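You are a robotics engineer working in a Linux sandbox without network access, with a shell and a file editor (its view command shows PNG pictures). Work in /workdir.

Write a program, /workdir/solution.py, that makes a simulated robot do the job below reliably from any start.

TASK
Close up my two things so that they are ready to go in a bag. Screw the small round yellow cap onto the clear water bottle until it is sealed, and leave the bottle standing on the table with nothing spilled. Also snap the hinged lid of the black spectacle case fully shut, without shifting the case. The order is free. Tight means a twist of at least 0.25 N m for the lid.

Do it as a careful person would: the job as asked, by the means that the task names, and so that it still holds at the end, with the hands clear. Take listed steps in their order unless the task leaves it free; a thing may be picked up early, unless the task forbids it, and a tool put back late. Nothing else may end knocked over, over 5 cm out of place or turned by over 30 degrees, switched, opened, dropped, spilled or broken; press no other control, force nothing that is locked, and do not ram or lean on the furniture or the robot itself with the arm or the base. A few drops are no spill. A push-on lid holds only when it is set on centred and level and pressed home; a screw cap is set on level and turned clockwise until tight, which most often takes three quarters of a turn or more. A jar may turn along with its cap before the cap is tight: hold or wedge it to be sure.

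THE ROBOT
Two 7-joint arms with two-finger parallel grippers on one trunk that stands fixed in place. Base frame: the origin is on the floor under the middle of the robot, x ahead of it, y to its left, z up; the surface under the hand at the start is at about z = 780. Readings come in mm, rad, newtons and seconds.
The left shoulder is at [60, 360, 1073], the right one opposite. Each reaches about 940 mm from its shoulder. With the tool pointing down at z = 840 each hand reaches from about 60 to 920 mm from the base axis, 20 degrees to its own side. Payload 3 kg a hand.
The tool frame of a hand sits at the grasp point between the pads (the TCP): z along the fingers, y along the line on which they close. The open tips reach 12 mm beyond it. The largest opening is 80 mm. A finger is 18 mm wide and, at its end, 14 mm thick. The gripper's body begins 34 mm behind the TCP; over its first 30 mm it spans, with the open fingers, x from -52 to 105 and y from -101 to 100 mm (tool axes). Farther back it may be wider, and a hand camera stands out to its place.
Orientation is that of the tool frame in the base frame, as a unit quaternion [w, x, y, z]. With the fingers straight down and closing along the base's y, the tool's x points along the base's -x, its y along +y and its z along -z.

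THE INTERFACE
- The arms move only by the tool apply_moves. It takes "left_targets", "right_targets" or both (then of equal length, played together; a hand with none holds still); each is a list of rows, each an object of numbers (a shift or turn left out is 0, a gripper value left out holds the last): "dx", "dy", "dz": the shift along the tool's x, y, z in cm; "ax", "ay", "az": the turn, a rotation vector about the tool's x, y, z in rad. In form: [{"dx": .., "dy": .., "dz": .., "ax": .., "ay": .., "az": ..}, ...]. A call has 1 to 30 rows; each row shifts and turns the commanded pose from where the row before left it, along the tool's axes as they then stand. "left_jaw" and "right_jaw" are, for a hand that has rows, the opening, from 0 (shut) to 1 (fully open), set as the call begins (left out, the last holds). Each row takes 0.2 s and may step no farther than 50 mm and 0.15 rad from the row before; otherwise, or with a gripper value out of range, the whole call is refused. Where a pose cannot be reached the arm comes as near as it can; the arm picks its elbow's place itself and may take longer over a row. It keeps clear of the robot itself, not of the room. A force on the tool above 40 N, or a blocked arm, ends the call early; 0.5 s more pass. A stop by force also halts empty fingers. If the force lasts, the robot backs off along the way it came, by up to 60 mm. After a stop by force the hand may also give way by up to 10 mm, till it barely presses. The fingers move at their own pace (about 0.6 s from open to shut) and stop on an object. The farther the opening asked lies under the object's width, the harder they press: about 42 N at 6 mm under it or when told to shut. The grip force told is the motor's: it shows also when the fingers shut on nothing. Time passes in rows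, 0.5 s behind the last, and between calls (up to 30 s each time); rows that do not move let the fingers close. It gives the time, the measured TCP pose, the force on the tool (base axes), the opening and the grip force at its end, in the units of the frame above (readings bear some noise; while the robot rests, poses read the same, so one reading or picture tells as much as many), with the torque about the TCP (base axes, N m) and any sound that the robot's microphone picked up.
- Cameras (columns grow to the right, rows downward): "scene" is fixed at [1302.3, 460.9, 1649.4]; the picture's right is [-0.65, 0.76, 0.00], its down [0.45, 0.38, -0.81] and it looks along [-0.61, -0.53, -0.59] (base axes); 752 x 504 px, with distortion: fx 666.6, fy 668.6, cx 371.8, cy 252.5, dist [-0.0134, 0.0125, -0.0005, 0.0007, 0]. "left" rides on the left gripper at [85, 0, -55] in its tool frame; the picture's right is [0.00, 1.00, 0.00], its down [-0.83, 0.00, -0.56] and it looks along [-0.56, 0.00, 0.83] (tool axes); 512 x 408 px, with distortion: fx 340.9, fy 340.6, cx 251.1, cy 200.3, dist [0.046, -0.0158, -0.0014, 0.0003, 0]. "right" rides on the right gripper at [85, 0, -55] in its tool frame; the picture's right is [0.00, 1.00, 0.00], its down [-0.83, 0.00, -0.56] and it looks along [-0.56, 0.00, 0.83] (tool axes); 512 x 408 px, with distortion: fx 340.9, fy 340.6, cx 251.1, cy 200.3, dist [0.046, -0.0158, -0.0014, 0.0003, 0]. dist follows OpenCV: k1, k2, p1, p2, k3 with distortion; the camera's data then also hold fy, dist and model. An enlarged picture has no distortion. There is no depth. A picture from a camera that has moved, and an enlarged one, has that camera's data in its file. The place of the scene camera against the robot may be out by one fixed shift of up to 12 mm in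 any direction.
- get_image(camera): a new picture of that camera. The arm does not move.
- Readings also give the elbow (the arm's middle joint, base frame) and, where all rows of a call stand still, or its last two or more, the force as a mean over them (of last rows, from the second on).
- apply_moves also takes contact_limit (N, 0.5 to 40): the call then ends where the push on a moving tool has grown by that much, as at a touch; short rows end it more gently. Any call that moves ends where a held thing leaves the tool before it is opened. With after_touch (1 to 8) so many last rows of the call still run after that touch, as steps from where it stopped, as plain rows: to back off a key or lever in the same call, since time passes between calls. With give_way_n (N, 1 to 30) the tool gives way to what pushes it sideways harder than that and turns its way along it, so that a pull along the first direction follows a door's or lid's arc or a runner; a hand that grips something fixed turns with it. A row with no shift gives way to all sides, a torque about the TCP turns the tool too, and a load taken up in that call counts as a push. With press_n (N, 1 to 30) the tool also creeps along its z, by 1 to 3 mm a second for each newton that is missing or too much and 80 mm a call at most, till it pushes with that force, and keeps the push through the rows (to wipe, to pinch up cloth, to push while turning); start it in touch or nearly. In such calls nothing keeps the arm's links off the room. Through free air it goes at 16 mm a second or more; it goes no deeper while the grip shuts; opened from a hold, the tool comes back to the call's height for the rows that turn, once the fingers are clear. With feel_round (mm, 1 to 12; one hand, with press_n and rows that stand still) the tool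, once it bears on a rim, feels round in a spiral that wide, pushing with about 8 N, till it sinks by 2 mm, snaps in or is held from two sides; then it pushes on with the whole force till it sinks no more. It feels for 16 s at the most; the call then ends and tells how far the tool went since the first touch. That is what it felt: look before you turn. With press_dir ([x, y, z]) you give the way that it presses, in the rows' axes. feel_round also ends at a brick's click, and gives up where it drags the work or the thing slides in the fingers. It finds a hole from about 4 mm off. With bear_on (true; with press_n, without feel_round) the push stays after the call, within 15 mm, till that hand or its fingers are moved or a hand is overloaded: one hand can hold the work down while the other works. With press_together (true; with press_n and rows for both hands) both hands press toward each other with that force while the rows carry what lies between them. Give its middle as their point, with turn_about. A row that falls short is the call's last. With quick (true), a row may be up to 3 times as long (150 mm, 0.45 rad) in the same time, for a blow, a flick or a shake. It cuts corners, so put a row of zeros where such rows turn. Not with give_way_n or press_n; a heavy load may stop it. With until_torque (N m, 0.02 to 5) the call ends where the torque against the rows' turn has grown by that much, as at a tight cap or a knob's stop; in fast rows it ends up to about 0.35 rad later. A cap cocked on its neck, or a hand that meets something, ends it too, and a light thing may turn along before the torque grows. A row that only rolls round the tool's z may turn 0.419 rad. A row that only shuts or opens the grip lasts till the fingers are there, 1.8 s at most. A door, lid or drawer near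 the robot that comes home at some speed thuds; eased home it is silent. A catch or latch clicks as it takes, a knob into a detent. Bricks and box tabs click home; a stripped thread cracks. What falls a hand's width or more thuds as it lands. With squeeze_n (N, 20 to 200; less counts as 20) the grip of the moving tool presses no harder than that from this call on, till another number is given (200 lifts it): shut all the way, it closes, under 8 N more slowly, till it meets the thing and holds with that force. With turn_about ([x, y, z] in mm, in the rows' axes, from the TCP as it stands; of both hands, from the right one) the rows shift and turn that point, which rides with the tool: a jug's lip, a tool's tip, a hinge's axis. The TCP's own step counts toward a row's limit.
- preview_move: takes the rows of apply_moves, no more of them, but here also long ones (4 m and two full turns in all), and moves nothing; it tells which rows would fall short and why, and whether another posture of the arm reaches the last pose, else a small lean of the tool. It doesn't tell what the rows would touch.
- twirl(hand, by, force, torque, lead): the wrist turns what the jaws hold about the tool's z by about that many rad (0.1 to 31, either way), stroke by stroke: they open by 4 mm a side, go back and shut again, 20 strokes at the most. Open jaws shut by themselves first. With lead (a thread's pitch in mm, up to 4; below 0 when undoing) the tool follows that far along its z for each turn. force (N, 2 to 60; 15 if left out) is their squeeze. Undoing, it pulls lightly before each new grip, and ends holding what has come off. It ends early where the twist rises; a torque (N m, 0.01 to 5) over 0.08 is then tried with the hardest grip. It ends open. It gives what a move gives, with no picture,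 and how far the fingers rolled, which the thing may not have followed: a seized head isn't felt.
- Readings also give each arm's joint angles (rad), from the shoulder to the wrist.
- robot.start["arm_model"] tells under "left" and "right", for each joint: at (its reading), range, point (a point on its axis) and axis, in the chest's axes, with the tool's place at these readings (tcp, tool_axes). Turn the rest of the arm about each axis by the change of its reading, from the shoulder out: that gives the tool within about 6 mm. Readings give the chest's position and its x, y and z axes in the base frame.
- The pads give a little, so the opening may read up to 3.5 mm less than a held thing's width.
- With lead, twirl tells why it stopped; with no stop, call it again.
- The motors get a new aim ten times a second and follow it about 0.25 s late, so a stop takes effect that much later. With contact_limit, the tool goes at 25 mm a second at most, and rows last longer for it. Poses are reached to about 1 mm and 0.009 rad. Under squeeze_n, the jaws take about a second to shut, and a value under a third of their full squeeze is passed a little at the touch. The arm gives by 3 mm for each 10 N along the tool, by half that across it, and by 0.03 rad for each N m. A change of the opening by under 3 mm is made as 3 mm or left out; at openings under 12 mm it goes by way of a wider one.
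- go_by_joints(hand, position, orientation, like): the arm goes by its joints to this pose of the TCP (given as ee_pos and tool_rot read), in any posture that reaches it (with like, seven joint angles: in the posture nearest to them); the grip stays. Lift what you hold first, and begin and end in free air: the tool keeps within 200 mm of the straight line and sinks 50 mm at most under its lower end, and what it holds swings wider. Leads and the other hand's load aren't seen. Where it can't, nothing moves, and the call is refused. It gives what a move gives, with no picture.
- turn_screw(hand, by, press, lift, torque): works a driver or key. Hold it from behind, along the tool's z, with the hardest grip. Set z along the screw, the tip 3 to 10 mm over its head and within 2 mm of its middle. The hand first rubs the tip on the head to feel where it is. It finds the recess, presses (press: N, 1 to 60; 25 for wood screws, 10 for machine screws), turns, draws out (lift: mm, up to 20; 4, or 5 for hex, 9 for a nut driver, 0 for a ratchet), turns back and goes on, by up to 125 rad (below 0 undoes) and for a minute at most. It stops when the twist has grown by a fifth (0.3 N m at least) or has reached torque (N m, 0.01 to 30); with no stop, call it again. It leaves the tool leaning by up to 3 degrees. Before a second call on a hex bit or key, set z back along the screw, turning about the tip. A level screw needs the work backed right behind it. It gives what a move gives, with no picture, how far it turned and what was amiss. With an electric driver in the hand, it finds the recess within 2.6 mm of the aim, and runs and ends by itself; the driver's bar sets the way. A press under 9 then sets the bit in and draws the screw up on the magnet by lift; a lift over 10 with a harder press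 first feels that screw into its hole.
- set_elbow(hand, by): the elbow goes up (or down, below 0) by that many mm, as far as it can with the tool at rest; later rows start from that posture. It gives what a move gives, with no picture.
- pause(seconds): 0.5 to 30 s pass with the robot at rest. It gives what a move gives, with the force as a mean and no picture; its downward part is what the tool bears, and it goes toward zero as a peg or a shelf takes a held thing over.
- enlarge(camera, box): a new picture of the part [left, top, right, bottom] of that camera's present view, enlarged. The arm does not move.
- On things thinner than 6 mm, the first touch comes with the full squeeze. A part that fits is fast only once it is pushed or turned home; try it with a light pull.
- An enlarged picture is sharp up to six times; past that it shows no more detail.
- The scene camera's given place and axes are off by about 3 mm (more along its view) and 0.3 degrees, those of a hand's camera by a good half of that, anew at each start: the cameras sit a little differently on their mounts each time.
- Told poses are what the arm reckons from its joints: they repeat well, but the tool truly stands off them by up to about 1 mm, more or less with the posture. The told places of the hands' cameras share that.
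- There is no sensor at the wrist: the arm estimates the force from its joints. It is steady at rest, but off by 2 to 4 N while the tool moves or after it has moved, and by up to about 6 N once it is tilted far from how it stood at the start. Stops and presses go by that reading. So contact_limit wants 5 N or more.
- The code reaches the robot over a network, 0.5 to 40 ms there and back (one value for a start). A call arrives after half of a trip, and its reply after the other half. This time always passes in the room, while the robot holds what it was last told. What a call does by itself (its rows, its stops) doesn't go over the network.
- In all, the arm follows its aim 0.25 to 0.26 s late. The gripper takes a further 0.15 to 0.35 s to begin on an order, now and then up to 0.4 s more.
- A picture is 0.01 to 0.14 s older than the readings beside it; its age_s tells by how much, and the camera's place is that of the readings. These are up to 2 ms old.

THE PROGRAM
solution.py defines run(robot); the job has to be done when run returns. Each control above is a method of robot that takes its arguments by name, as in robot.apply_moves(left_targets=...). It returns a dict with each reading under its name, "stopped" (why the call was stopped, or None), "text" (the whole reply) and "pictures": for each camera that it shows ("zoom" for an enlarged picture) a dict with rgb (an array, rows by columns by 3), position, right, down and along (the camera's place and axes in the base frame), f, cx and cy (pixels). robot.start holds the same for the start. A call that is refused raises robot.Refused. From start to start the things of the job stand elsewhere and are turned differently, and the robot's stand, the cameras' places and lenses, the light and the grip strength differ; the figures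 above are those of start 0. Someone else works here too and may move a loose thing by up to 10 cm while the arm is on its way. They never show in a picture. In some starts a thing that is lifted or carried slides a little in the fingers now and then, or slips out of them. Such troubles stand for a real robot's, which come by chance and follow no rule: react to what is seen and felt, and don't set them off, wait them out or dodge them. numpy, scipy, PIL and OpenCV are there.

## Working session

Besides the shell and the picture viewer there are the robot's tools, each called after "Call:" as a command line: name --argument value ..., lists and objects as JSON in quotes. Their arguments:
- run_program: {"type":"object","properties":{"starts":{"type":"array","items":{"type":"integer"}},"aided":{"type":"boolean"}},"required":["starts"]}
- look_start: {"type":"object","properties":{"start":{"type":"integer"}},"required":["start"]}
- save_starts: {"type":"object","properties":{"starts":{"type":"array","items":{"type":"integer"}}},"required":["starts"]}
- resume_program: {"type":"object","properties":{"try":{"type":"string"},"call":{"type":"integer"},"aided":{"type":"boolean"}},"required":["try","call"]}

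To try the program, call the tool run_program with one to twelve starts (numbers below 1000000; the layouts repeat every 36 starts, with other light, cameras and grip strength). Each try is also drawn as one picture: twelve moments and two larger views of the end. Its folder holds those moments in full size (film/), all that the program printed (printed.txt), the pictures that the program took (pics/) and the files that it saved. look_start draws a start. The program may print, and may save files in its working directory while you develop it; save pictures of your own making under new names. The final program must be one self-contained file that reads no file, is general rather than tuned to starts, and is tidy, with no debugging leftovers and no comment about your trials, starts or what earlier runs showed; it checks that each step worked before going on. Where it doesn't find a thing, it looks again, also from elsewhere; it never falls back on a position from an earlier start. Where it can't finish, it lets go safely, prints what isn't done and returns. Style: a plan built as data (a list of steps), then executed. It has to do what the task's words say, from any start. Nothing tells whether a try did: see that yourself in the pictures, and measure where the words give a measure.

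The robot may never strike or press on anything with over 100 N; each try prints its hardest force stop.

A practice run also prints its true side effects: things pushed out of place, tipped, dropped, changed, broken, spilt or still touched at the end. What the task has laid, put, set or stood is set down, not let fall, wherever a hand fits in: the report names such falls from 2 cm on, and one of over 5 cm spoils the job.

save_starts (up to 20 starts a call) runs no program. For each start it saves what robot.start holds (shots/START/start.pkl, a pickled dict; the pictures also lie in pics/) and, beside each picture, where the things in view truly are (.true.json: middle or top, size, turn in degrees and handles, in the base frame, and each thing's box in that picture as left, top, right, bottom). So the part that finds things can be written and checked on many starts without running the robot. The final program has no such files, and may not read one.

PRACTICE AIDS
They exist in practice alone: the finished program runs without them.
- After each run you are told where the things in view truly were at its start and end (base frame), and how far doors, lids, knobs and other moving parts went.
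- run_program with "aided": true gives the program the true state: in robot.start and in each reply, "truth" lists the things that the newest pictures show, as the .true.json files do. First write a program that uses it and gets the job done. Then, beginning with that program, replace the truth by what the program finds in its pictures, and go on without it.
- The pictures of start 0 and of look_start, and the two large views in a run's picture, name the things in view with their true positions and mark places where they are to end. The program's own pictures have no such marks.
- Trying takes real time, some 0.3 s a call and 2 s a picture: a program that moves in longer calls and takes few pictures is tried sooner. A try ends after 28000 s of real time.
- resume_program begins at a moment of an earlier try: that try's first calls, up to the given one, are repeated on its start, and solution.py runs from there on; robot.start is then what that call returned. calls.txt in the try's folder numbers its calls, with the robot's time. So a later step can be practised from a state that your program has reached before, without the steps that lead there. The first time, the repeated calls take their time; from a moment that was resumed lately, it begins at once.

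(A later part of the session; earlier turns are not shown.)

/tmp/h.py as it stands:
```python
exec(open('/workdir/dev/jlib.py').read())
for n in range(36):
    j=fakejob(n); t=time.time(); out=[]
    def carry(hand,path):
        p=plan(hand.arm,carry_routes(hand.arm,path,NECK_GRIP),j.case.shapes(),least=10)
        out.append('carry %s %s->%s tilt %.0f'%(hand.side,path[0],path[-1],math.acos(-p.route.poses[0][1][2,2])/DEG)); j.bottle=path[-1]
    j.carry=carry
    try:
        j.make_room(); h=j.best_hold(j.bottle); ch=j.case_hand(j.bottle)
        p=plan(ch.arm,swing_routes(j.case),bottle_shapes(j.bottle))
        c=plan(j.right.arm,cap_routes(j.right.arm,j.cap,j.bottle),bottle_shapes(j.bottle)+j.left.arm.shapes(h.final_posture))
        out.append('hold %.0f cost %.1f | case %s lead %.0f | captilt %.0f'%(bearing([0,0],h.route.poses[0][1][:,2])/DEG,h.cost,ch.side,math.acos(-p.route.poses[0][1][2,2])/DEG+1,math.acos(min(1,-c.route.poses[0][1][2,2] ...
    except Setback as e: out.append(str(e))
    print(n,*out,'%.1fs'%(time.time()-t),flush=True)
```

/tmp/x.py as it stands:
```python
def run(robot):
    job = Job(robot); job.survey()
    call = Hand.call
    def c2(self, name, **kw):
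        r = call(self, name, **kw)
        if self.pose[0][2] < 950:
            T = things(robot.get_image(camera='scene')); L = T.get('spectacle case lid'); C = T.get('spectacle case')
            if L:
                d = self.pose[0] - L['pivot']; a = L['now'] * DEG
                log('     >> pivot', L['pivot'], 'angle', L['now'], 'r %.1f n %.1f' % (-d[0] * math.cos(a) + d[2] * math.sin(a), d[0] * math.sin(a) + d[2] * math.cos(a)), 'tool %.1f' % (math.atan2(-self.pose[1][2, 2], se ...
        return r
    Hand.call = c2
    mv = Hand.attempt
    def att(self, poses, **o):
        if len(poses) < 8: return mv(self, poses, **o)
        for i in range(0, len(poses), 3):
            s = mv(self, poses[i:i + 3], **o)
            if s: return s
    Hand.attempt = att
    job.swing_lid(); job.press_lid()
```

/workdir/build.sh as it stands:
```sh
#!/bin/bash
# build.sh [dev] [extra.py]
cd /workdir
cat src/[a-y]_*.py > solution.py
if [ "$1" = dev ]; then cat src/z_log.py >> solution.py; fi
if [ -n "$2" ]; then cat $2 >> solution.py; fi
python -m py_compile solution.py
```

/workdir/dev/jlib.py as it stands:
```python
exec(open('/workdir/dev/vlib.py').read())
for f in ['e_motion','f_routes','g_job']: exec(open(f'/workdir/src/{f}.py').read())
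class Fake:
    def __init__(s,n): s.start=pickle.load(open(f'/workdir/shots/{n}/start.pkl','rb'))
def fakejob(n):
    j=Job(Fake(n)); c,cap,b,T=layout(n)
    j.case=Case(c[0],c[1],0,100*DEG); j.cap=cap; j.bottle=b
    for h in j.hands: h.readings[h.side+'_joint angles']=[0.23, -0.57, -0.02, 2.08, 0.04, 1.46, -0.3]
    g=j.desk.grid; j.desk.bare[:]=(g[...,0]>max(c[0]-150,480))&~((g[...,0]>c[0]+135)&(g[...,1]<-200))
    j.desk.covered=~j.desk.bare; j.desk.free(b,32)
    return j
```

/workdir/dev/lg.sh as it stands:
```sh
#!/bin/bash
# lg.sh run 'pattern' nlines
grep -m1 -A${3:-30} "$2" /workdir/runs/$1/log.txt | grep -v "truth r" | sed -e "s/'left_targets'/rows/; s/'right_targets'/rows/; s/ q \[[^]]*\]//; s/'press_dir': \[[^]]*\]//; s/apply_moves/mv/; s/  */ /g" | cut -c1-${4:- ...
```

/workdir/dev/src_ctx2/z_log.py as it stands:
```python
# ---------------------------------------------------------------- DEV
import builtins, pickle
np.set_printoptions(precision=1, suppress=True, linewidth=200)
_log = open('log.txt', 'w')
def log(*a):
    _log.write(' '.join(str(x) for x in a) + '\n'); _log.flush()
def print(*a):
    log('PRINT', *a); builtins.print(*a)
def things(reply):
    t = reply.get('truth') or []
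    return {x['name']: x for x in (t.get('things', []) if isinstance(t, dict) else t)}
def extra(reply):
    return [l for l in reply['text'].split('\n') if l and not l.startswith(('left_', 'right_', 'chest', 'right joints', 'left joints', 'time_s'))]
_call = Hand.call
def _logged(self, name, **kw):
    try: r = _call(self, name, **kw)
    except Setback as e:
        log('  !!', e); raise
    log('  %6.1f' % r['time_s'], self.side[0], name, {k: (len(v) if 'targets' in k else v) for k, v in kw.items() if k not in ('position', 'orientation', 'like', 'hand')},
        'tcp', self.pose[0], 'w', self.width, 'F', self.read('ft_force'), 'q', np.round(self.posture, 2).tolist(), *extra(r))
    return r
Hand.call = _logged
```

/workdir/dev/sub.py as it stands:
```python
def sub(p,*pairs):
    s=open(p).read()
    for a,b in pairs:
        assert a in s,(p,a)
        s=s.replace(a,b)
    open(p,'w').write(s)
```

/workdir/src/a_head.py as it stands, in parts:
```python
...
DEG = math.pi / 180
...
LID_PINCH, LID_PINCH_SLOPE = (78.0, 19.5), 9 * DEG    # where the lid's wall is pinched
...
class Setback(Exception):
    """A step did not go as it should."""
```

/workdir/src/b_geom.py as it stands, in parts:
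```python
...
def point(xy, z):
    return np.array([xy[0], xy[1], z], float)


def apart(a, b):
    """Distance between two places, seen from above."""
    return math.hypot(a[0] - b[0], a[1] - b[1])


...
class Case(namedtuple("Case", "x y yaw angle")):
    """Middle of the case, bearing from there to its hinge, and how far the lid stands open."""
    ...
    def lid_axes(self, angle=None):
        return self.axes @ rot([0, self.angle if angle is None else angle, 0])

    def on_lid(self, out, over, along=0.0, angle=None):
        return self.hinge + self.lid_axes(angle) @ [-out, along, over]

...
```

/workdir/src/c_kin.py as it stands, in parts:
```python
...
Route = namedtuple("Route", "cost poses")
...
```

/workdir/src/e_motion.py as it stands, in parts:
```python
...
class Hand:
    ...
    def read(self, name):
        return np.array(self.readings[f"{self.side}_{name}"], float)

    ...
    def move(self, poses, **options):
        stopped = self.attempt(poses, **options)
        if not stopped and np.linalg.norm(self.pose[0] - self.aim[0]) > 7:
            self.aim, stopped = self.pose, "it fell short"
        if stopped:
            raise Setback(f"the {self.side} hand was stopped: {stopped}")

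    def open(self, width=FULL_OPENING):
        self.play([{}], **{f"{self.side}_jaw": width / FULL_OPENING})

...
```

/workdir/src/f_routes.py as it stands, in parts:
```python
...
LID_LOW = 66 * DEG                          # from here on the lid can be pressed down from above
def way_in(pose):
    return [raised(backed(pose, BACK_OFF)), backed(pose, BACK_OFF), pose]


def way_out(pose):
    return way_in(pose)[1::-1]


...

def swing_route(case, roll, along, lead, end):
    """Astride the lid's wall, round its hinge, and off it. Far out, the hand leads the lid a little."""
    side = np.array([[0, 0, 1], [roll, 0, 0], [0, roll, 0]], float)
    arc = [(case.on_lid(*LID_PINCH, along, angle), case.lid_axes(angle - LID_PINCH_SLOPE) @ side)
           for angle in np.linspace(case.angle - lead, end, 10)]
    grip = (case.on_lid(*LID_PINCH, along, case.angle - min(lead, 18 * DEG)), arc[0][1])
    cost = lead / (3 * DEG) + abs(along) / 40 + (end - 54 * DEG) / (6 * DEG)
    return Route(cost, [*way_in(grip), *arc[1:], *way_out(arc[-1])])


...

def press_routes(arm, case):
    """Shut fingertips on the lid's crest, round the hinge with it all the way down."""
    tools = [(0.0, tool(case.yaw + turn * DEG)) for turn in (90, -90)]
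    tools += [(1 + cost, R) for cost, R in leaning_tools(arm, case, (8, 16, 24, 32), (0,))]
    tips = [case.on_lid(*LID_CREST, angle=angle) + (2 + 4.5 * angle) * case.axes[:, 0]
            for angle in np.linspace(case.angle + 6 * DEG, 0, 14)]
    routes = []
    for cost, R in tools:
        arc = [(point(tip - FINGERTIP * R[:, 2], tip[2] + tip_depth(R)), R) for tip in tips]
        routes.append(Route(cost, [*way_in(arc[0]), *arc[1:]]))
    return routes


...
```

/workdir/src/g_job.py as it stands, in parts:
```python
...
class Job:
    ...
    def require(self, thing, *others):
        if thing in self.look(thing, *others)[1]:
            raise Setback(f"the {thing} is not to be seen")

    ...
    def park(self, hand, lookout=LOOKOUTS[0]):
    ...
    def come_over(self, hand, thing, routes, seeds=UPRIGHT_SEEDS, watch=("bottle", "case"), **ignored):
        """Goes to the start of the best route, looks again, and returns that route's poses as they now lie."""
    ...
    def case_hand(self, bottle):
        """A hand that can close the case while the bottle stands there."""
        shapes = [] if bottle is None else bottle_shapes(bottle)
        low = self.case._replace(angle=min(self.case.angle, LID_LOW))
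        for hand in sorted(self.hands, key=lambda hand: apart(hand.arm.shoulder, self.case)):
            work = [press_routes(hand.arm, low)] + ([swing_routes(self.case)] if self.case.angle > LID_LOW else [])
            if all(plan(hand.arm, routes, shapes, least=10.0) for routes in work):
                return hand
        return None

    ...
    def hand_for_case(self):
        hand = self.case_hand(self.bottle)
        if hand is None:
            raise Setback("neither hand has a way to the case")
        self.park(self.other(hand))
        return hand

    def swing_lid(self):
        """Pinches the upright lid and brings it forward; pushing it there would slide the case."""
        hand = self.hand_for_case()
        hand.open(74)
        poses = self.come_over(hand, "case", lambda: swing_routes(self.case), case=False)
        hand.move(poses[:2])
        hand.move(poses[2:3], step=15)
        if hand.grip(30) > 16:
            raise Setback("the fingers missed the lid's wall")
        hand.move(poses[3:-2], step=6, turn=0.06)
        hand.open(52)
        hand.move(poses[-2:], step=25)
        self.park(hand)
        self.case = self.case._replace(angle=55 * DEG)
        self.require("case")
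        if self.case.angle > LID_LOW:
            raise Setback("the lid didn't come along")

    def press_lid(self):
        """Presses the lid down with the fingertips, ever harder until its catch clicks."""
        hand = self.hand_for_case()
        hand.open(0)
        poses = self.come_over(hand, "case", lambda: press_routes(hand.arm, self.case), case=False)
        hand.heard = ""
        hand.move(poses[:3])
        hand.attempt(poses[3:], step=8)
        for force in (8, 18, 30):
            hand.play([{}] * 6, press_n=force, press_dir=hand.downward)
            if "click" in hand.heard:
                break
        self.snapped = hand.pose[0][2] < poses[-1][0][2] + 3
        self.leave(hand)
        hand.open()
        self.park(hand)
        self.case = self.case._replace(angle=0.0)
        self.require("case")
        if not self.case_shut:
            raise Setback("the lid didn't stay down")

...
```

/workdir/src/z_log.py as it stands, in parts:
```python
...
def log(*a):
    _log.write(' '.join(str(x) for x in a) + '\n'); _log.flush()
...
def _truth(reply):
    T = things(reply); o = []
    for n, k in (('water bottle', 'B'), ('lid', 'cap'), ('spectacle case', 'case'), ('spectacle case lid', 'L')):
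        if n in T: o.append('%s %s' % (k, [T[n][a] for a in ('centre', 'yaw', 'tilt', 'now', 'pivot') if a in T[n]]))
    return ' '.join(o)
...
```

```bash
cd /workdir && python - <<'E'
exec(open('dev/sub.py').read())
s=open('src/f_routes.py').read()
a=s.index('def swing_route('); b=s.index('def press_routes')
s=s[:a]+'''def swing_route(case, goal, roll, along, lead):
    """Astride the lid's wall, round its hinge to the goal, and off it. Far out, the hand leads the lid a little."""
    side = np.array([[0, 0, 1], [roll, 0, 0], [0, roll, 0]], float)
    stages = [Case(*values) for values in np.linspace(case._replace(angle=case.angle - lead), goal, 10)]
    arc = [(stage.on_lid(*LID_PINCH, along), stage.lid_axes(stage.angle - LID_PINCH_SLOPE) @ side) for stage in stages]
    wall = case.on_lid(*LID_PINCH, along)
    grip = (point((wall + arc[0][0]) / 2, wall[2]), arc[0][1])
    cost = lead / (3 * DEG) + abs(along) / 40 + max(0.0, goal.angle - 54 * DEG) / (6 * DEG)
    return Route(cost, [*way_in(grip), *arc, *way_out(arc[-1])])


def swing_routes(case, place):
    """Ways to bring the lid low and leave the case at this place."""
    goals = [Case(place.x, place.y, case.yaw, min(case.angle, end * DEG)) for end in (54, 60)]
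    return [swing_route(case, goal, roll, along, lead * DEG) for goal in goals for roll in (1, -1)
            for along in (0, 25, -25) for lead in (0, 3, 6, 9, 12, 16, 22, 30) if case.angle - lead * DEG >= goal.angle]


'''+s[b:]
open('src/f_routes.py','w').write(s)
s=open('src/g_job.py').read()
a=s.index('    def swing_lid('); b=s.index('    def press_lid')
s=s[:a]+'''    def swing_lid(self):
        """Pinches the upright lid and brings it forward; pushing it there would slide the case."""
        hand, place = self.hand_for_case(), None

        def routes():
            return swing_routes(self.case, place or self.case)
        for _ in range(2):
            hand.open(64)
            poses = self.come_over(hand, "case", routes, case=False)
            place = place or self.case
            hand.move(poses[:2])
            hand.move(poses[2:3], step=15)
            if not 1.5 < hand.grip(30) < 16:
                raise Setback("the fingers missed the lid's wall")
            hand.move(poses[3:-2], step=6, turn=0.06)
            hand.open(52)
            hand.move(poses[-2:], step=25)
            self.park(hand)
            self.case = place._replace(angle=55 * DEG)
            self.require("case")
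            if self.case.angle > LID_LOW:
                raise Setback("the lid didn't come along")
            if not 4.5 < apart(self.case, place) < 25:
                break

'''+s[b:]
s=s.replace("swing_routes(self.case)]","swing_routes(self.case, self.case)]")
open('src/g_job.py','w').write(s)
E
./build.sh dev /tmp/x.py; cat > /tmp/show.sh <<'E'
cd /workdir; r=$1; shift; for n in $@; do echo == $n; grep -B1 ">>\|LOOK" runs/${r}_start$n/log.txt | grep -v "^--\|truth" | sed -e "s/ q \[[^]]*\]//; s/.*tcp/tcp/; s/bottle \[.*//; s/LOOK.*case /LOOK /" | paste -sd' ' | sed 's/ tcp/\ntcp/g; s/  */ /g' | grep -v "w 0.0.*angle [1-4]" | cut -c1-190; done
E
```

```text
(no output)
```

Call:
run_program --starts '[17,12,0]' --aided true

```text
start 17: the program ran to its end; ended at 52 s after 55 calls; force stops 0; side effects: none; picture: runs/020_start17/film.png
truly, at the start (base frame, mm): water bottle middle [943.0, 171.0, 886.0], turned -48.0 degrees; spectacle case lid middle [865.0, 220.0, 848.0], turned to 100.0 degrees (shut 0.0, open 100.0)
truly, at the end (base frame, mm): water bottle middle [943.0, 171.0, 886.0], turned -48.0 degrees; spectacle case lid middle [790.0, 219.0, 817.0], turned to -0.0 degrees (shut 0.0, open 100.0)
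truly, parts that move: spectacle case lid turns from 0 (shut) to 100 (open) degrees: 100 at the start, -0 to 100 on the way, -0 at the end; poetry book cover turns from 0 (shut) to 180 (open) degrees: -0 at the start, -0 to -0 on the way, -0 at the end; left table drawer slides from 0 (shut) to 330 (open) mm: 0 at the start, 0 to 0 on the way, 0 at the end; middle table drawer slides from 0 (shut) to 330 (open) mm: 0 at the start, 0 to 0 on the way, 0 at the end

start 12: the program ran to its end; ended at 50 s after 56 calls; force stops 0; side effects: none; picture: runs/020_start12/film.png
truly, at the start (base frame, mm): water bottle middle [810.0, -200.0, 886.0], turned 2.0 degrees; spectacle case lid middle [815.0, 7.0, 848.0], turned to 100.0 degrees (shut 0.0, open 100.0); spectacle case middle [740.0, 7.0, 790.0], turned -90.0 degrees; lid middle [740.0, -243.0, 786.0], turned -90.0 degrees
truly, at the end (base frame, mm): water bottle middle [810.0, -200.0, 886.0], turned 2.0 degrees; spectacle case lid middle [741.0, 7.0, 817.0], turned to -0.0 degrees (shut 0.0, open 100.0)
truly, parts that move: spectacle case lid turns from 0 (shut) to 100 (open) degrees: 100 at the start, -0 to 100 on the way, -0 at the end; poetry book cover turns from 0 (shut) to 180 (open) degrees: -0 at the start, -0 to -0 on the way, -0 at the end; spray bottle trigger turns from 0 (shut) to 20 (open) degrees: -0 at the start, -0 to -0 on the way, -0 at the end; middle table drawer slides from 0 (shut) to 330 (open) mm: 0 at the start, 0 to 0 on the way, 0 at the end; left table drawer slides from 0 (shut) to 330 (open) mm: 0 at the start, 0 to 0 on the way, 0 at the end; kitchen scale tare button slides from 0 (shut) to 2 (open) mm: -0 at the start, -0 to -0 on the way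, -0 at the end

start 0: the program ran to its end; ended at 49 s after 55 calls; force stops 0; side effects: none; picture: runs/020_start0/film.png
truly, at the start (base frame, mm): water bottle middle [740.0, -298.0, 886.0], turned -172.0 degrees; spectacle case lid middle [765.0, 44.0, 848.0], turned to 100.0 degrees (shut 0.0, open 100.0); spectacle case middle [690.0, 44.0, 790.0], turned -90.0 degrees
truly, at the end (base frame, mm): water bottle middle [740.0, -298.0, 886.0], turned -172.0 degrees; spectacle case lid middle [693.0, 43.0, 817.0], turned to -0.0 degrees (shut 0.0, open 100.0)
truly, parts that move: spectacle case lid turns from 0 (shut) to 100 (open) degrees: 100 at the start, -0 to 100 on the way, -0 at the end; poetry book cover turns from 0 (shut) to 180 (open) degrees: -0 at the start, -0 to -0 on the way, -0 at the end; spray bottle trigger turns from 0 (shut) to 20 (open) degrees: -0 at the start, -0 to -0 on the way, -0 at the end; middle table drawer slides from 0 (shut) to 330 (open) mm: 0 at the start, 0 to 0 on the way, 0 at the end; left table drawer slides from 0 (shut) to 330 (open) mm: 0 at the start, 0 to 0 on the way, 0 at the end; kitchen scale tare button slides from 0 (shut) to 2 (open) mm: -0 at the start, -0 to -0 on the way, -0 at the end
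```

```bash
bash /tmp/show.sh 020 17 12 0
```

```text
== 17
 LOOK [787.5 218.9 -0.2 101.5] LOOK [788.6 218.8 -0.1 100.8] 
tcp [855.8 243. 929.4] w 63.9 F [-0.7 -0.2 0.8] >> pivot [841.0, 220.0, 801.0] angle 100.0 r 129.0 n -7.7 tool 79.8 (-90.0, 0)
tcp [865.2 243.7 874.6] w 63.9 F [-2.2 0.3 -1.1] >> pivot [841.0, 220.0, 801.0] angle 100.0 r 76.7 n 11.1 tool 79.8 (-90.0, 0)
tcp [865.6 243.2 876.4] w 6.1 F [-0.6 -0.2 2.6] >> pivot [848.0, 220.0, 800.0] angle 79.5 r 71.9 n 31.2 tool 79.8 (-90.0, 10)
tcp [845.5 243.9 881.2] w 6.1 F [-2.9 -0.3 -0.7] >> pivot [838.0, 220.0, 803.0] angle 79.5 r 75.5 n 21.6 tool 72.3 (-90.0, 2)
tcp [830.3 243.8 881.9] w 6.1 F [-2.3 0.1 -1. ] >> pivot [839.0, 220.0, 803.0] angle 71.3 r 77.5 n 17.1 tool 60.9 (-90.0, 1)
tcp [813.4 243.7 878.1] w 6.1 F [-2.3 -1. 0. ] >> pivot [838.0, 220.0, 803.0] angle 59.3 r 77.1 n 17.2 tool 49.2 (-90.0, 1)
tcp [809. 243.7 876.2] w 6.1 F [-1.2 -1. 1.6] >> pivot [838.0, 220.0, 803.0] angle 55.6 r 76.8 n 17.4 tool 45.4 (-90.0, 1)
tcp [809. 243.7 876.5] w 52.4 F [-2.4 -1.5 0.2] >> pivot [838.0, 220.0, 801.0] angle 55.0 r 78.5 n 19.5 tool 45.1 (-90.0, 0) LOOK [785.5 219.1 -1. 54.7] LOOK [786.5 220. -0.5 55.5] 
tcp [818.7 219.4 903.9] w 0.0 F [0.4 0.7 0. ] >> pivot [838.0, 220.0, 801.0] angle 55.0 r 95.4 n 43.2 tool 90.0 (-90.0, 0)
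tcp [747.6 219.2 834.8] w 0.0 F [-2.7 2. 1.7] heard: click >> pivot [841.0, 219.0, 801.0] angle -0.0 r 93.4 n 33.8 tool 89.9 (-90.0, 0)
tcp [748. 219.1 834.6] w 0.0 F [-4.3 2.6 8. ] >> pivot [841.0, 219.0, 801.0] angle -0.0 r 93.0 n 33.6 tool 89.8 (-90.0, 0) LOOK [787.7 219.7 -0. -2.9] 
== 12
 LOOK [738.3 6.3 0.3 99.2] LOOK [739.2 8.8 -0.2 100.5] 
tcp [798.8 34.2 928. ] w 64.0 F [-0.4 -1.1 1.2] >> pivot [791.0, 7.0, 801.0] angle 100.0 r 126.4 n -14.4 tool 75.4 (-90.0, 0)
tcp [812.9 34.3 874.4] w 64.0 F [-2. -0.1 0.4] >> pivot [791.0, 7.0, 801.0] angle 100.0 r 76.1 n 8.8 tool 75.5 (-90.0, 0)
tcp [813.1 33.7 876.2] w 6.0 F [-1.8 0.3 3.7] >> pivot [801.0, 7.0, 799.0] angle 74.2 r 71.0 n 32.7 tool 75.5 (-90.0, 10)
tcp [792.9 34.1 881.2] w 6.0 F [0.2 0.1 0.6] >> pivot [790.0, 7.0, 803.0] angle 74.2 r 74.5 n 24.1 tool 68.7 (-90.0, 4)
tcp [778.4 34.1 880.5] w 6.0 F [-1.5 0. -1.4] >> pivot [790.0, 8.0, 803.0] angle 68.6 r 76.4 n 17.5 tool 58.5 (-90.0, 1)
tcp [764.9 34.8 876.6] w 6.0 F [-0.3 0.7 0.1] >> pivot [789.0, 8.0, 802.0] angle 58.0 r 76.0 n 19.1 tool 48.4 (-90.0, 1)
tcp [760.6 33.8 875.3] w 6.0 F [-0.6 -2.2 0.6] >> pivot [789.0, 7.0, 802.0] angle 55.0 r 76.3 n 18.8 tool 45.4 (-90.0, 1)
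tcp [759.8 34.5 875.7] w 52.5 F [-2.5 -2.5 0.8] >> pivot [789.0, 7.0, 801.0] angle 54.8 r 77.9 n 19.2 tool 45.0 (-90.0, 0) LOOK [737.5 5.9 -0.9 54.5] LOOK [738.5 6.9 -0.4 54.8] 
tcp [768.8 7.2 905.5] w 0.0 F [-0.9 -0.7 -2.2] >> pivot [789.0, 7.0, 801.0] angle 54.8 r 97.0 n 43.7 tool 83.0 (-90.0, 0)
tcp [697.8 7.8 835.9] w 0.0 F [-2.3 -0.5 1.9] heard: click >> pivot [792.0, 6.0, 801.0] angle -0.0 r 94.2 n 34.9 tool 83.0 (-90.0, 0)
tcp [697.9 7.6 834.7] w 0.0 F [-2.3 -1.1 7.8] >> pivot [792.0, 6.0, 801.0] angle -0.0 r 94.1 n 33.7 tool 82.8 (-90.0, 0) LOOK [740.2 6.1 0.1 -2.3] 
== 0
 LOOK [689. 44.1 -0.2 99.6] LOOK [690.9 47. -0.5 100.5] 
tcp [771.9 71.4 929.5] w 64.0 F [ 0.1 -0.1 1.4] >> pivot [741.0, 44.0, 801.0] angle 100.0 r 131.9 n 8.1 tool 88.3 (-90.0, 0)
tcp [773.4 71. 874.6] w 64.0 F [-0.7 0.5 1.2] >> pivot [741.0, 44.0, 801.0] angle 100.0 r 78.1 n 19.1 tool 88.3 (-90.0, 0)
tcp [773.5 70.9 874.8] w 6.2 F [0.2 0.3 1.2] >> pivot [745.0, 44.0, 800.0] angle 92.5 r 76.0 n 25.2 tool 88.3 (-90.0, 5)
tcp [758.5 71.1 880.6] w 6.2 F [ 0.3 -0.2 -0.1] >> pivot [742.0, 44.0, 803.0] angle 89.0 r 77.3 n 17.9 tool 79.0 (-90.0, 1)
tcp [737.8 71.7 881.6] w 6.0 F [ 0.9 -0.1 2. ] >> pivot [741.0, 45.0, 802.0] angle 74.1 r 77.4 n 18.7 tool 64.5 (-90.0, 0)
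tcp [717.6 71.6 878.1] w 6.0 F [ 0.9 -1.2 2.9] >> pivot [741.0, 44.0, 801.0] angle 59.4 r 78.3 n 19.1 tool 50.1 (-90.0, 0)
tcp [710.9 71.7 876.2] w 6.0 F [ 1.4 -1.1 1.5] >> pivot [741.0, 45.0, 802.0] angle 54.5 r 77.9 n 18.6 tool 45.1 (-91.0, 0)
tcp [711.1 71.4 876. ] w 52.5 F [ 0.7 -0.9 2.6] >> pivot [741.0, 43.0, 801.0] angle 54.5 r 78.4 n 19.2 tool 45.1 (-91.0, 0) LOOK [689.2 44.3 -0.5 54.5] LOOK [692.3 44.1 -0.9 54.3] 
tcp [722.5 44.6 903.9] w 0.0 F [-0.5 0.4 1.9] >> pivot [741.0, 43.0, 801.0] angle 54.5 r 94.5 n 44.7 tool 90.2 (-91.0, 0)
tcp [652.8 46. 835.1] w 0.0 F [0.6 0.4 1.6] heard: click >> pivot [743.0, 43.0, 801.0] angle -0.0 r 90.2 n 34.1 tool 90.2 (-91.0, 0)
tcp [653.4 45.5 834.9] w 0.0 F [1.6 0.6 6.1] >> pivot [744.0, 42.0, 802.0] angle -0.0 r 90.6 n 32.9 tool 89.9 (-91.0, 0) LOOK [692.2 44.7 -0.5 -1.1] 
```

```bash
cd /workdir; cp /tmp/x.py dev/x_case.py; cp /tmp/h.py dev/t_room.py; cp /tmp/show.sh dev/show_case.sh; sed -i "s/, 'now', 'pivot')/, 'now')/" src/z_log.py; ./build.sh dev
```

```text
(no output)
```

Call:
run_program --starts '[16,17]' --aided true

```text
start 16: the program ran to its end; ended at 132 s after 83 calls; force stops 0; side effects: none; picture: runs/021_start16/film.png
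truly, at the start (base frame, mm): water bottle middle [621.0, 82.0, 886.0], turned -86.0 degrees; spectacle case lid middle [765.0, 223.0, 848.0], turned to 100.0 degrees (shut 0.0, open 100.0); lid middle [690.0, -27.0, 786.0], turned -90.0 degrees
truly, at the end (base frame, mm): water bottle middle [621.0, 85.0, 886.0], turned -84.0 degrees; spectacle case lid middle [691.0, 222.0, 817.0], turned to -0.0 degrees (shut 0.0, open 100.0); lid middle [621.0, 85.0, 990.0], turned 11.0 degrees
truly, parts that move: spectacle case lid turns from 0 (shut) to 100 (open) degrees: 100 at the start, -0 to 100 on the way, -0 at the end; poetry book cover turns from 0 (shut) to 180 (open) degrees: -0 at the start, -0 to -0 on the way, -0 at the end; left table drawer slides from 0 (shut) to 330 (open) mm: 0 at the start, 0 to 0 on the way, 0 at the end; middle table drawer slides from 0 (shut) to 330 (open) mm: 0 at the start, 0 to 0 on the way, 0 at the end; kitchen scale tare button slides from 0 (shut) to 2 (open) mm: -0 at the start, -0 to -0 on the way, -0 at the end
The bottle is sealed and the case is shut.

start 17: the program ran to its end; ended at 288 s after 301 calls; force stops 0; side effects: none; picture: runs/021_start17/film.png
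truly, at the start (base frame, mm): water bottle middle [943.0, 171.0, 886.0], turned -48.0 degrees; spectacle case lid middle [865.0, 220.0, 848.0], turned to 100.0 degrees (shut 0.0, open 100.0)
truly, at the end (base frame, mm): water bottle middle [943.0, 173.0, 886.0], turned -48.0 degrees; spectacle case lid middle [789.0, 219.0, 817.0], turned to -0.0 degrees (shut 0.0, open 100.0)
truly, parts that move: spectacle case lid turns from 0 (shut) to 100 (open) degrees: 100 at the start, -0 to 100 on the way, -0 at the end; poetry book cover turns from 0 (shut) to 180 (open) degrees: -0 at the start, -0 to -0 on the way, -0 at the end; left table drawer slides from 0 (shut) to 330 (open) mm: 0 at the start, 0 to 0 on the way, 0 at the end; spray bottle trigger turns from 0 (shut) to 20 (open) degrees: -0 at the start, -0 to -0 on the way, -0 at the end; middle table drawer slides from 0 (shut) to 330 (open) mm: 0 at the start, 0 to 0 on the way, 0 at the end; kitchen scale tare button slides from 0 (shut) to 2 (open) mm: -0 at the start, -0 to -0 on the way, -0 at the end
Could not hold the bottle: the bottle is not to be seen.
Could not hold the bottle: the bottle is not to be seen.
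Could not hold the bottle: the bottle is not to be seen.
Could not hold the bottle: the bottle is not to be seen.
Could not hold the bottle: the bottle is not to be seen.
Could not hold the bottle: the bottle is not to be seen.
Could not check the result: the bottle is not sealed.
Could not check the result: the bottle is not sealed.
Not done: the bottle is not sealed.
```

```bash
cd /workdir && dev/lg.sh 021_start16 "STEP hold" 70; echo; dev/lg.sh 021_start17 "STEP make" 18;  dev/lg.sh 021_start17 "STEP hold" 7; ls runs/021_start17/pics | grep png | sed -n 14,44p | tr '\n' ' '
```

```text
STEP hold the bottle
 49.8 l mv {rows: 1, 'left_jaw': 1.0} tcp [ 449.8 274.8 1299.6] w 79.6 F [ 0.2 1.5 -0.5]
 53.7 l go_by_joints {} tcp [ 559.4 79.8 1067.7] w 79.6 F [-0.6 1.4 2.3]
 truth l B [[621.0, 82.0, 886.0], -86.0, 0] cap [[690.0, -27.0, 786.0], -90.0, 0] case [[691.0, 222.0, 790.0], -90.0, 0] L [[691.0, 222.0, 817.0], -0.0]
 LOOK ('bottle', 'case', 'cap') missing ['case'] case [690.8 223.1 0.2 0.9] bottle [621.9 83.6] capz None cap [688.3 -24.9] cpu 0.6
 56.4 l mv {rows: 7} tcp [562.3 83.5 878. ] w 79.6 F [-1.6 3.2 2.7]
 57.7 l mv {rows: 4} tcp [617.4 83.8 877.1] w 79.6 F [-0.2 2.2 1.9]
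 59.6 l mv {rows: 1, 'left_jaw': 0.0, 'squeeze_n': 25} tcp [617.6 83.3 877.6] w 57.2 F [0.6 1.6 2.1]
 cpu 1.2
STEP take the cap
 60.8 r mv {rows: 1, 'right_jaw': 0.7} tcp [ 450.2 -275.1 1300. ] w 56.1 F [0.5 0.4 0.4]
 63.6 r go_by_joints {} tcp [ 688.4 -24.4 1067.3] w 56.1 F [ 0.3 -0.2 -0.2]
 truth l B [[621.0, 84.0, 887.0], -85.0, 0] cap [[690.0, -27.0, 786.0], -90.0, 0] case [[691.0, 222.0, 790.0], -90.0, 0] L [[691.0, 222.0, 817.0], -0.0]
 LOOK ('cap', 'case') missing [] case [692.3 221.2 -0.7 4.1] bottle [621.9 83.6] capz None cap [689.7 -27.5] cpu 0.2
 66.1 r mv {rows: 8} tcp [689.9 -28.3 849.4] w 56.1 F [ 0.1 0.5 -0.4]
 67.8 r mv {rows: 5} tcp [690.2 -26.9 794.3] w 56.1 F [-0.3 -0.7 1. ]
 69.7 r mv {rows: 1, 'right_jaw': 0.0, 'squeeze_n': 25} tcp [690. -27. 794.2] w 30.6 F [ 0.1 -1. 0.3]
 cpu 0.6
STEP set the cap on the neck
 74.3 r mv {rows: 20} tcp [ 622.6 83.7 1022.5] w 30.6 F [ 1.1 -0.9 -0.2]
 75.7 r mv {rows: 4} tcp [ 620.4 87.2 1008. ] w 30.6 F [-0.1 0. 0.1]
 77.9 r mv {rows: 8, 'press_n': 8, } tcp [ 620.5 87.4 1007. ] w 30.6 F [-0.3 -0.9 7.4]
 82.9 r mv {rows: 3, 'press_n': 10, , 'feel_round': 5} tcp [ 620.7 83.9 1000.8] w 30.6 F [-0.5 1. 0.3] the right tool went since the first touch: [0.2, -3.7, -6.1] stopped in row 3 (right hand): it sank and bears again, or is held
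 83.8 r mv {rows: 1, 'right_jaw': 0.625} tcp [ 620.7 83.9 1000.7] w 49.5 F [-0.5 0.9 0. ]
 84.9 r mv {rows: 3} tcp [ 620.5 83.8 1068.5] w 49.5 F [ 0.3 -1. -0.5]
 truth l B [[621.0, 85.0, 887.0], -84.0, 0] cap [[621.0, 84.0, 993.0], -81.0, 0] case [[691.0, 222.0, 790.0], -90.0, 0] L [[691.0, 222.0, 817.0], -0.0]
 LOOK ('bottle',) missing [] case [692.3 221.2 -0.7 4.1] bottle [619.5 86.5] capz 982.36 cap None cpu 0.2
 cpu 0.3
STEP screw the cap tight
 86.0 r mv {rows: 1, 'right_jaw': 0.625} tcp [ 620.5 83.7 1068.3] w 49.5 F [ 0.2 -1. -0.6]
 87.5 r go_by_joints {} tcp [ 619.7 86.6 1067.7] w 49.5 F [-0.9 0.2 -0.6]
 truth l B [[621.0, 85.0, 887.0], -84.0, 0] cap [[621.0, 84.0, 993.0], -81.0, 0] case [[691.0, 222.0, 790.0], -90.0, 0] L [[691.0, 222.0, 817.0], -0.0]
 LOOK ('bottle',) missing [] case [692.3 221.2 -0.7 4.1] bottle [620.4 87. ] capz 981.81 cap None cpu 0.2
 89.4 r mv {rows: 5} tcp [619.7 87.2 996. ] w 49.5 F [-1.3 0.6 0.4]
 90.1 r mv {rows: 1, 'squeeze_n': 200} tcp [619.7 87.2 996. ] w 49.5 F [-1.4 0.3 0.2]
 118.8 r twirl {'by': 8.0, 'force': 20, 'torque': 0.44, 'lead': 3.0} tcp [620.8 83.9 993.4] w 47.7 F [0. 0. 0.5] fingers rolled: 4.468 strokes: 4 stopped: the twist at the wrist rose to the torque asked for
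 120.0 r mv {rows: 3} tcp [ 620.8 83.6 1067.7] w 47.7 F [ 0.6 0.5 -0.1]
 truth l B [[621.0, 85.0, 887.0], -84.0, 0] cap [[621.0, 84.0, 990.0], 11.0, 0] case [[691.0, 222.0, 790.0], -90.0, 0] L [[691.0, 222.0, 817.0], -0.0]
 LOOK ('bottle',) missing [] case [692.3 221.2 -0.7 4.1] bottle [621.7 86.2] capz 979.6 cap None cpu 0.2
 cpu 0.5
STEP let go of the bottle
 121.4 r mv {rows: 1, 'right_jaw': 1.0} tcp [ 620.9 83.5 1067.9] w 79.6 F [ 0.5 0.3 -0.2]
 124.1 r go_by_joints {} tcp [ 449.9 -274.7 1299.8] w 79.6 F [ 0.5 -0.3 -1.7]
 125.2 l mv {rows: 1, 'left_jaw': 1.0} tcp [617.3 84.3 876.9] w 80.1 F [-1.2 2.1 1.2]
 127.3 l mv {rows: 8} tcp [ 562.7 86.5 1068.7] w 80.1 F [0.1 2.8 1.8]
 131.3 l go_by_joints {} tcp [ 450. 275.1 1299.7] w 80.1 F [-0.3 2.9 0.5]
 cpu 0.0
STEP check the result
 truth l B [[621.0, 85.0, 886.0], -84.0, 0] cap [[621.0, 85.0, 990.0], 11.0, 0] L [[691.0, 222.0, 817.0], -0.0]
 LOOK ('bottle', 'case', 'cap') missing [] case [ 690.6 223.1 -179.6 0.9] bottle [623.1 82.4] capz 980.78 cap None cpu 1.1
 cpu 1.1
PRINT The bottle is sealed and the case is shut.

STEP make room to work
 7.1 l mv {rows: 1, 'left_jaw': 0.75} tcp [ 450.1 274.6 1300.2] w 60.0 F [-2.2 1.3 1.3]
 10.1 l go_by_joints {} tcp [ 902.4 178.4 1067.9] w 60.0 F [-4.2 -1.9 2.2]
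 truth l B [[943.0, 171.0, 886.0], -48.0, 0] cap [[790.0, -30.0, 786.0], -90.0, 0] case [[790.0, 220.0, 790.0], -90.0, 0] L [[865.0, 220.0, 848.0], 100.0]
 LOOK ('bottle', 'case', 'cap') missing [] case [788.6 217.9 -0.4 101.5] bottle [944.7 170.6] capz None cap [789.7 -29.9] cpu 0.5
 12.7 l mv {rows: 7} tcp [944.6 170.6 981.9] w 60.0 F [-2.5 -0.2 1.3]
 14.6 l mv {rows: 1, 'left_jaw': 0.0, 'squeeze_n': 60} tcp [944.5 170.7 982.2] w 26.4 F [-3.5 -1.2 0.1]
 15.6 l mv {rows: 2} tcp [944.9 170.6 990.5] w 26.4 F [-2.5 -0.4 -3.4]
 22.1 l mv {rows: 30} tcp [864.6 -64.1 989.7] w 26.4 F [-0.5 0.1 -2.9]
 26.4 l mv {rows: 18} tcp [ 748.5 -156.7 990.1] w 26.4 F [-3. -0.3 -4.1]
 27.9 l mv {rows: 5, 'contact_limit': 6} tcp [ 749.2 -156.9 982.2] w 26.4 F [-1. -0.9 0.6]
 29.2 l mv {rows: 1, 'left_jaw': 0.75} tcp [ 749.1 -157.2 980. ] w 60.4 F [-2.4 0.3 0.9]
 30.6 l mv {rows: 4} tcp [ 711.6 -149.9 1068.2] w 60.4 F [-3. -0.6 0.7]
 truth l B [[748.0, -157.0, 886.0], -48.0, 0] cap [[790.0, -30.0, 786.0], -90.0, 0] L [[865.0, 220.0, 848.0], 100.0]
 LOOK ('bottle',) missing [] case [788.6 217.9 -0.4 101.5] bottle [ 749.7 -157.2] capz None cap [789.7 -29.9] cpu 0.3
 32.1 l mv {rows: 1, 'left_jaw': 1.0} tcp [ 711.6 -150. 1068. ] w 80.1 F [-3.5 -0.2 0.2]
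 34.9 l go_by_joints {} tcp [ 449. 274.8 1300.1] w 80.1 F [0.1 1.9 0. ]
STEP hold the bottle
 78.8 l mv {rows: 1, 'left_jaw': 1.0} tcp [ 449.9 275.1 1300. ] w 80.1 F [-1.1 1.1 -1.4]
 82.4 l go_by_joints {} tcp [ 688.3 -157. 1067.5] w 80.1 F [-2.8 -0.3 2.1]
 truth l B [[748.0, -157.0, 886.0], -48.0, 0] cap [[790.0, -30.0, 786.0], -90.0, 0] L [[789.0, 219.0, 817.0], -0.0]
 LOOK ('bottle', 'case', 'cap') missing ['bottle', 'case', 'cap'] case [786.9 219.9 -0.1 -3. ] bottle [ 748.5 -156.7] capz None cap [789.7 -29.9] cpu 0.9
 cpu 1.4
PRINT Could not hold the bottle: the bottle is not to be seen.
027_zoom.png 033_left.png 034_right.png 035_zoom.png 037_zoom.png 048_left.png 049_right.png 053_left.png 054_right.png 055_zoom.png 056_zoom.png 065_left.png 066_right.png 070_left.png 071_right.png 072_zoom.png 073_zoom.png 074_zoom.png 075_zoom.png 076_zoom.png 077_zoom.png 078_zoom.png 079_zoom.png 080_zoom.png 081_zoom.png 082_zoom.png 083_zoom.png 084_zoom.png 085_zoom.png 086_zoom.png 087_zoom.png 
```

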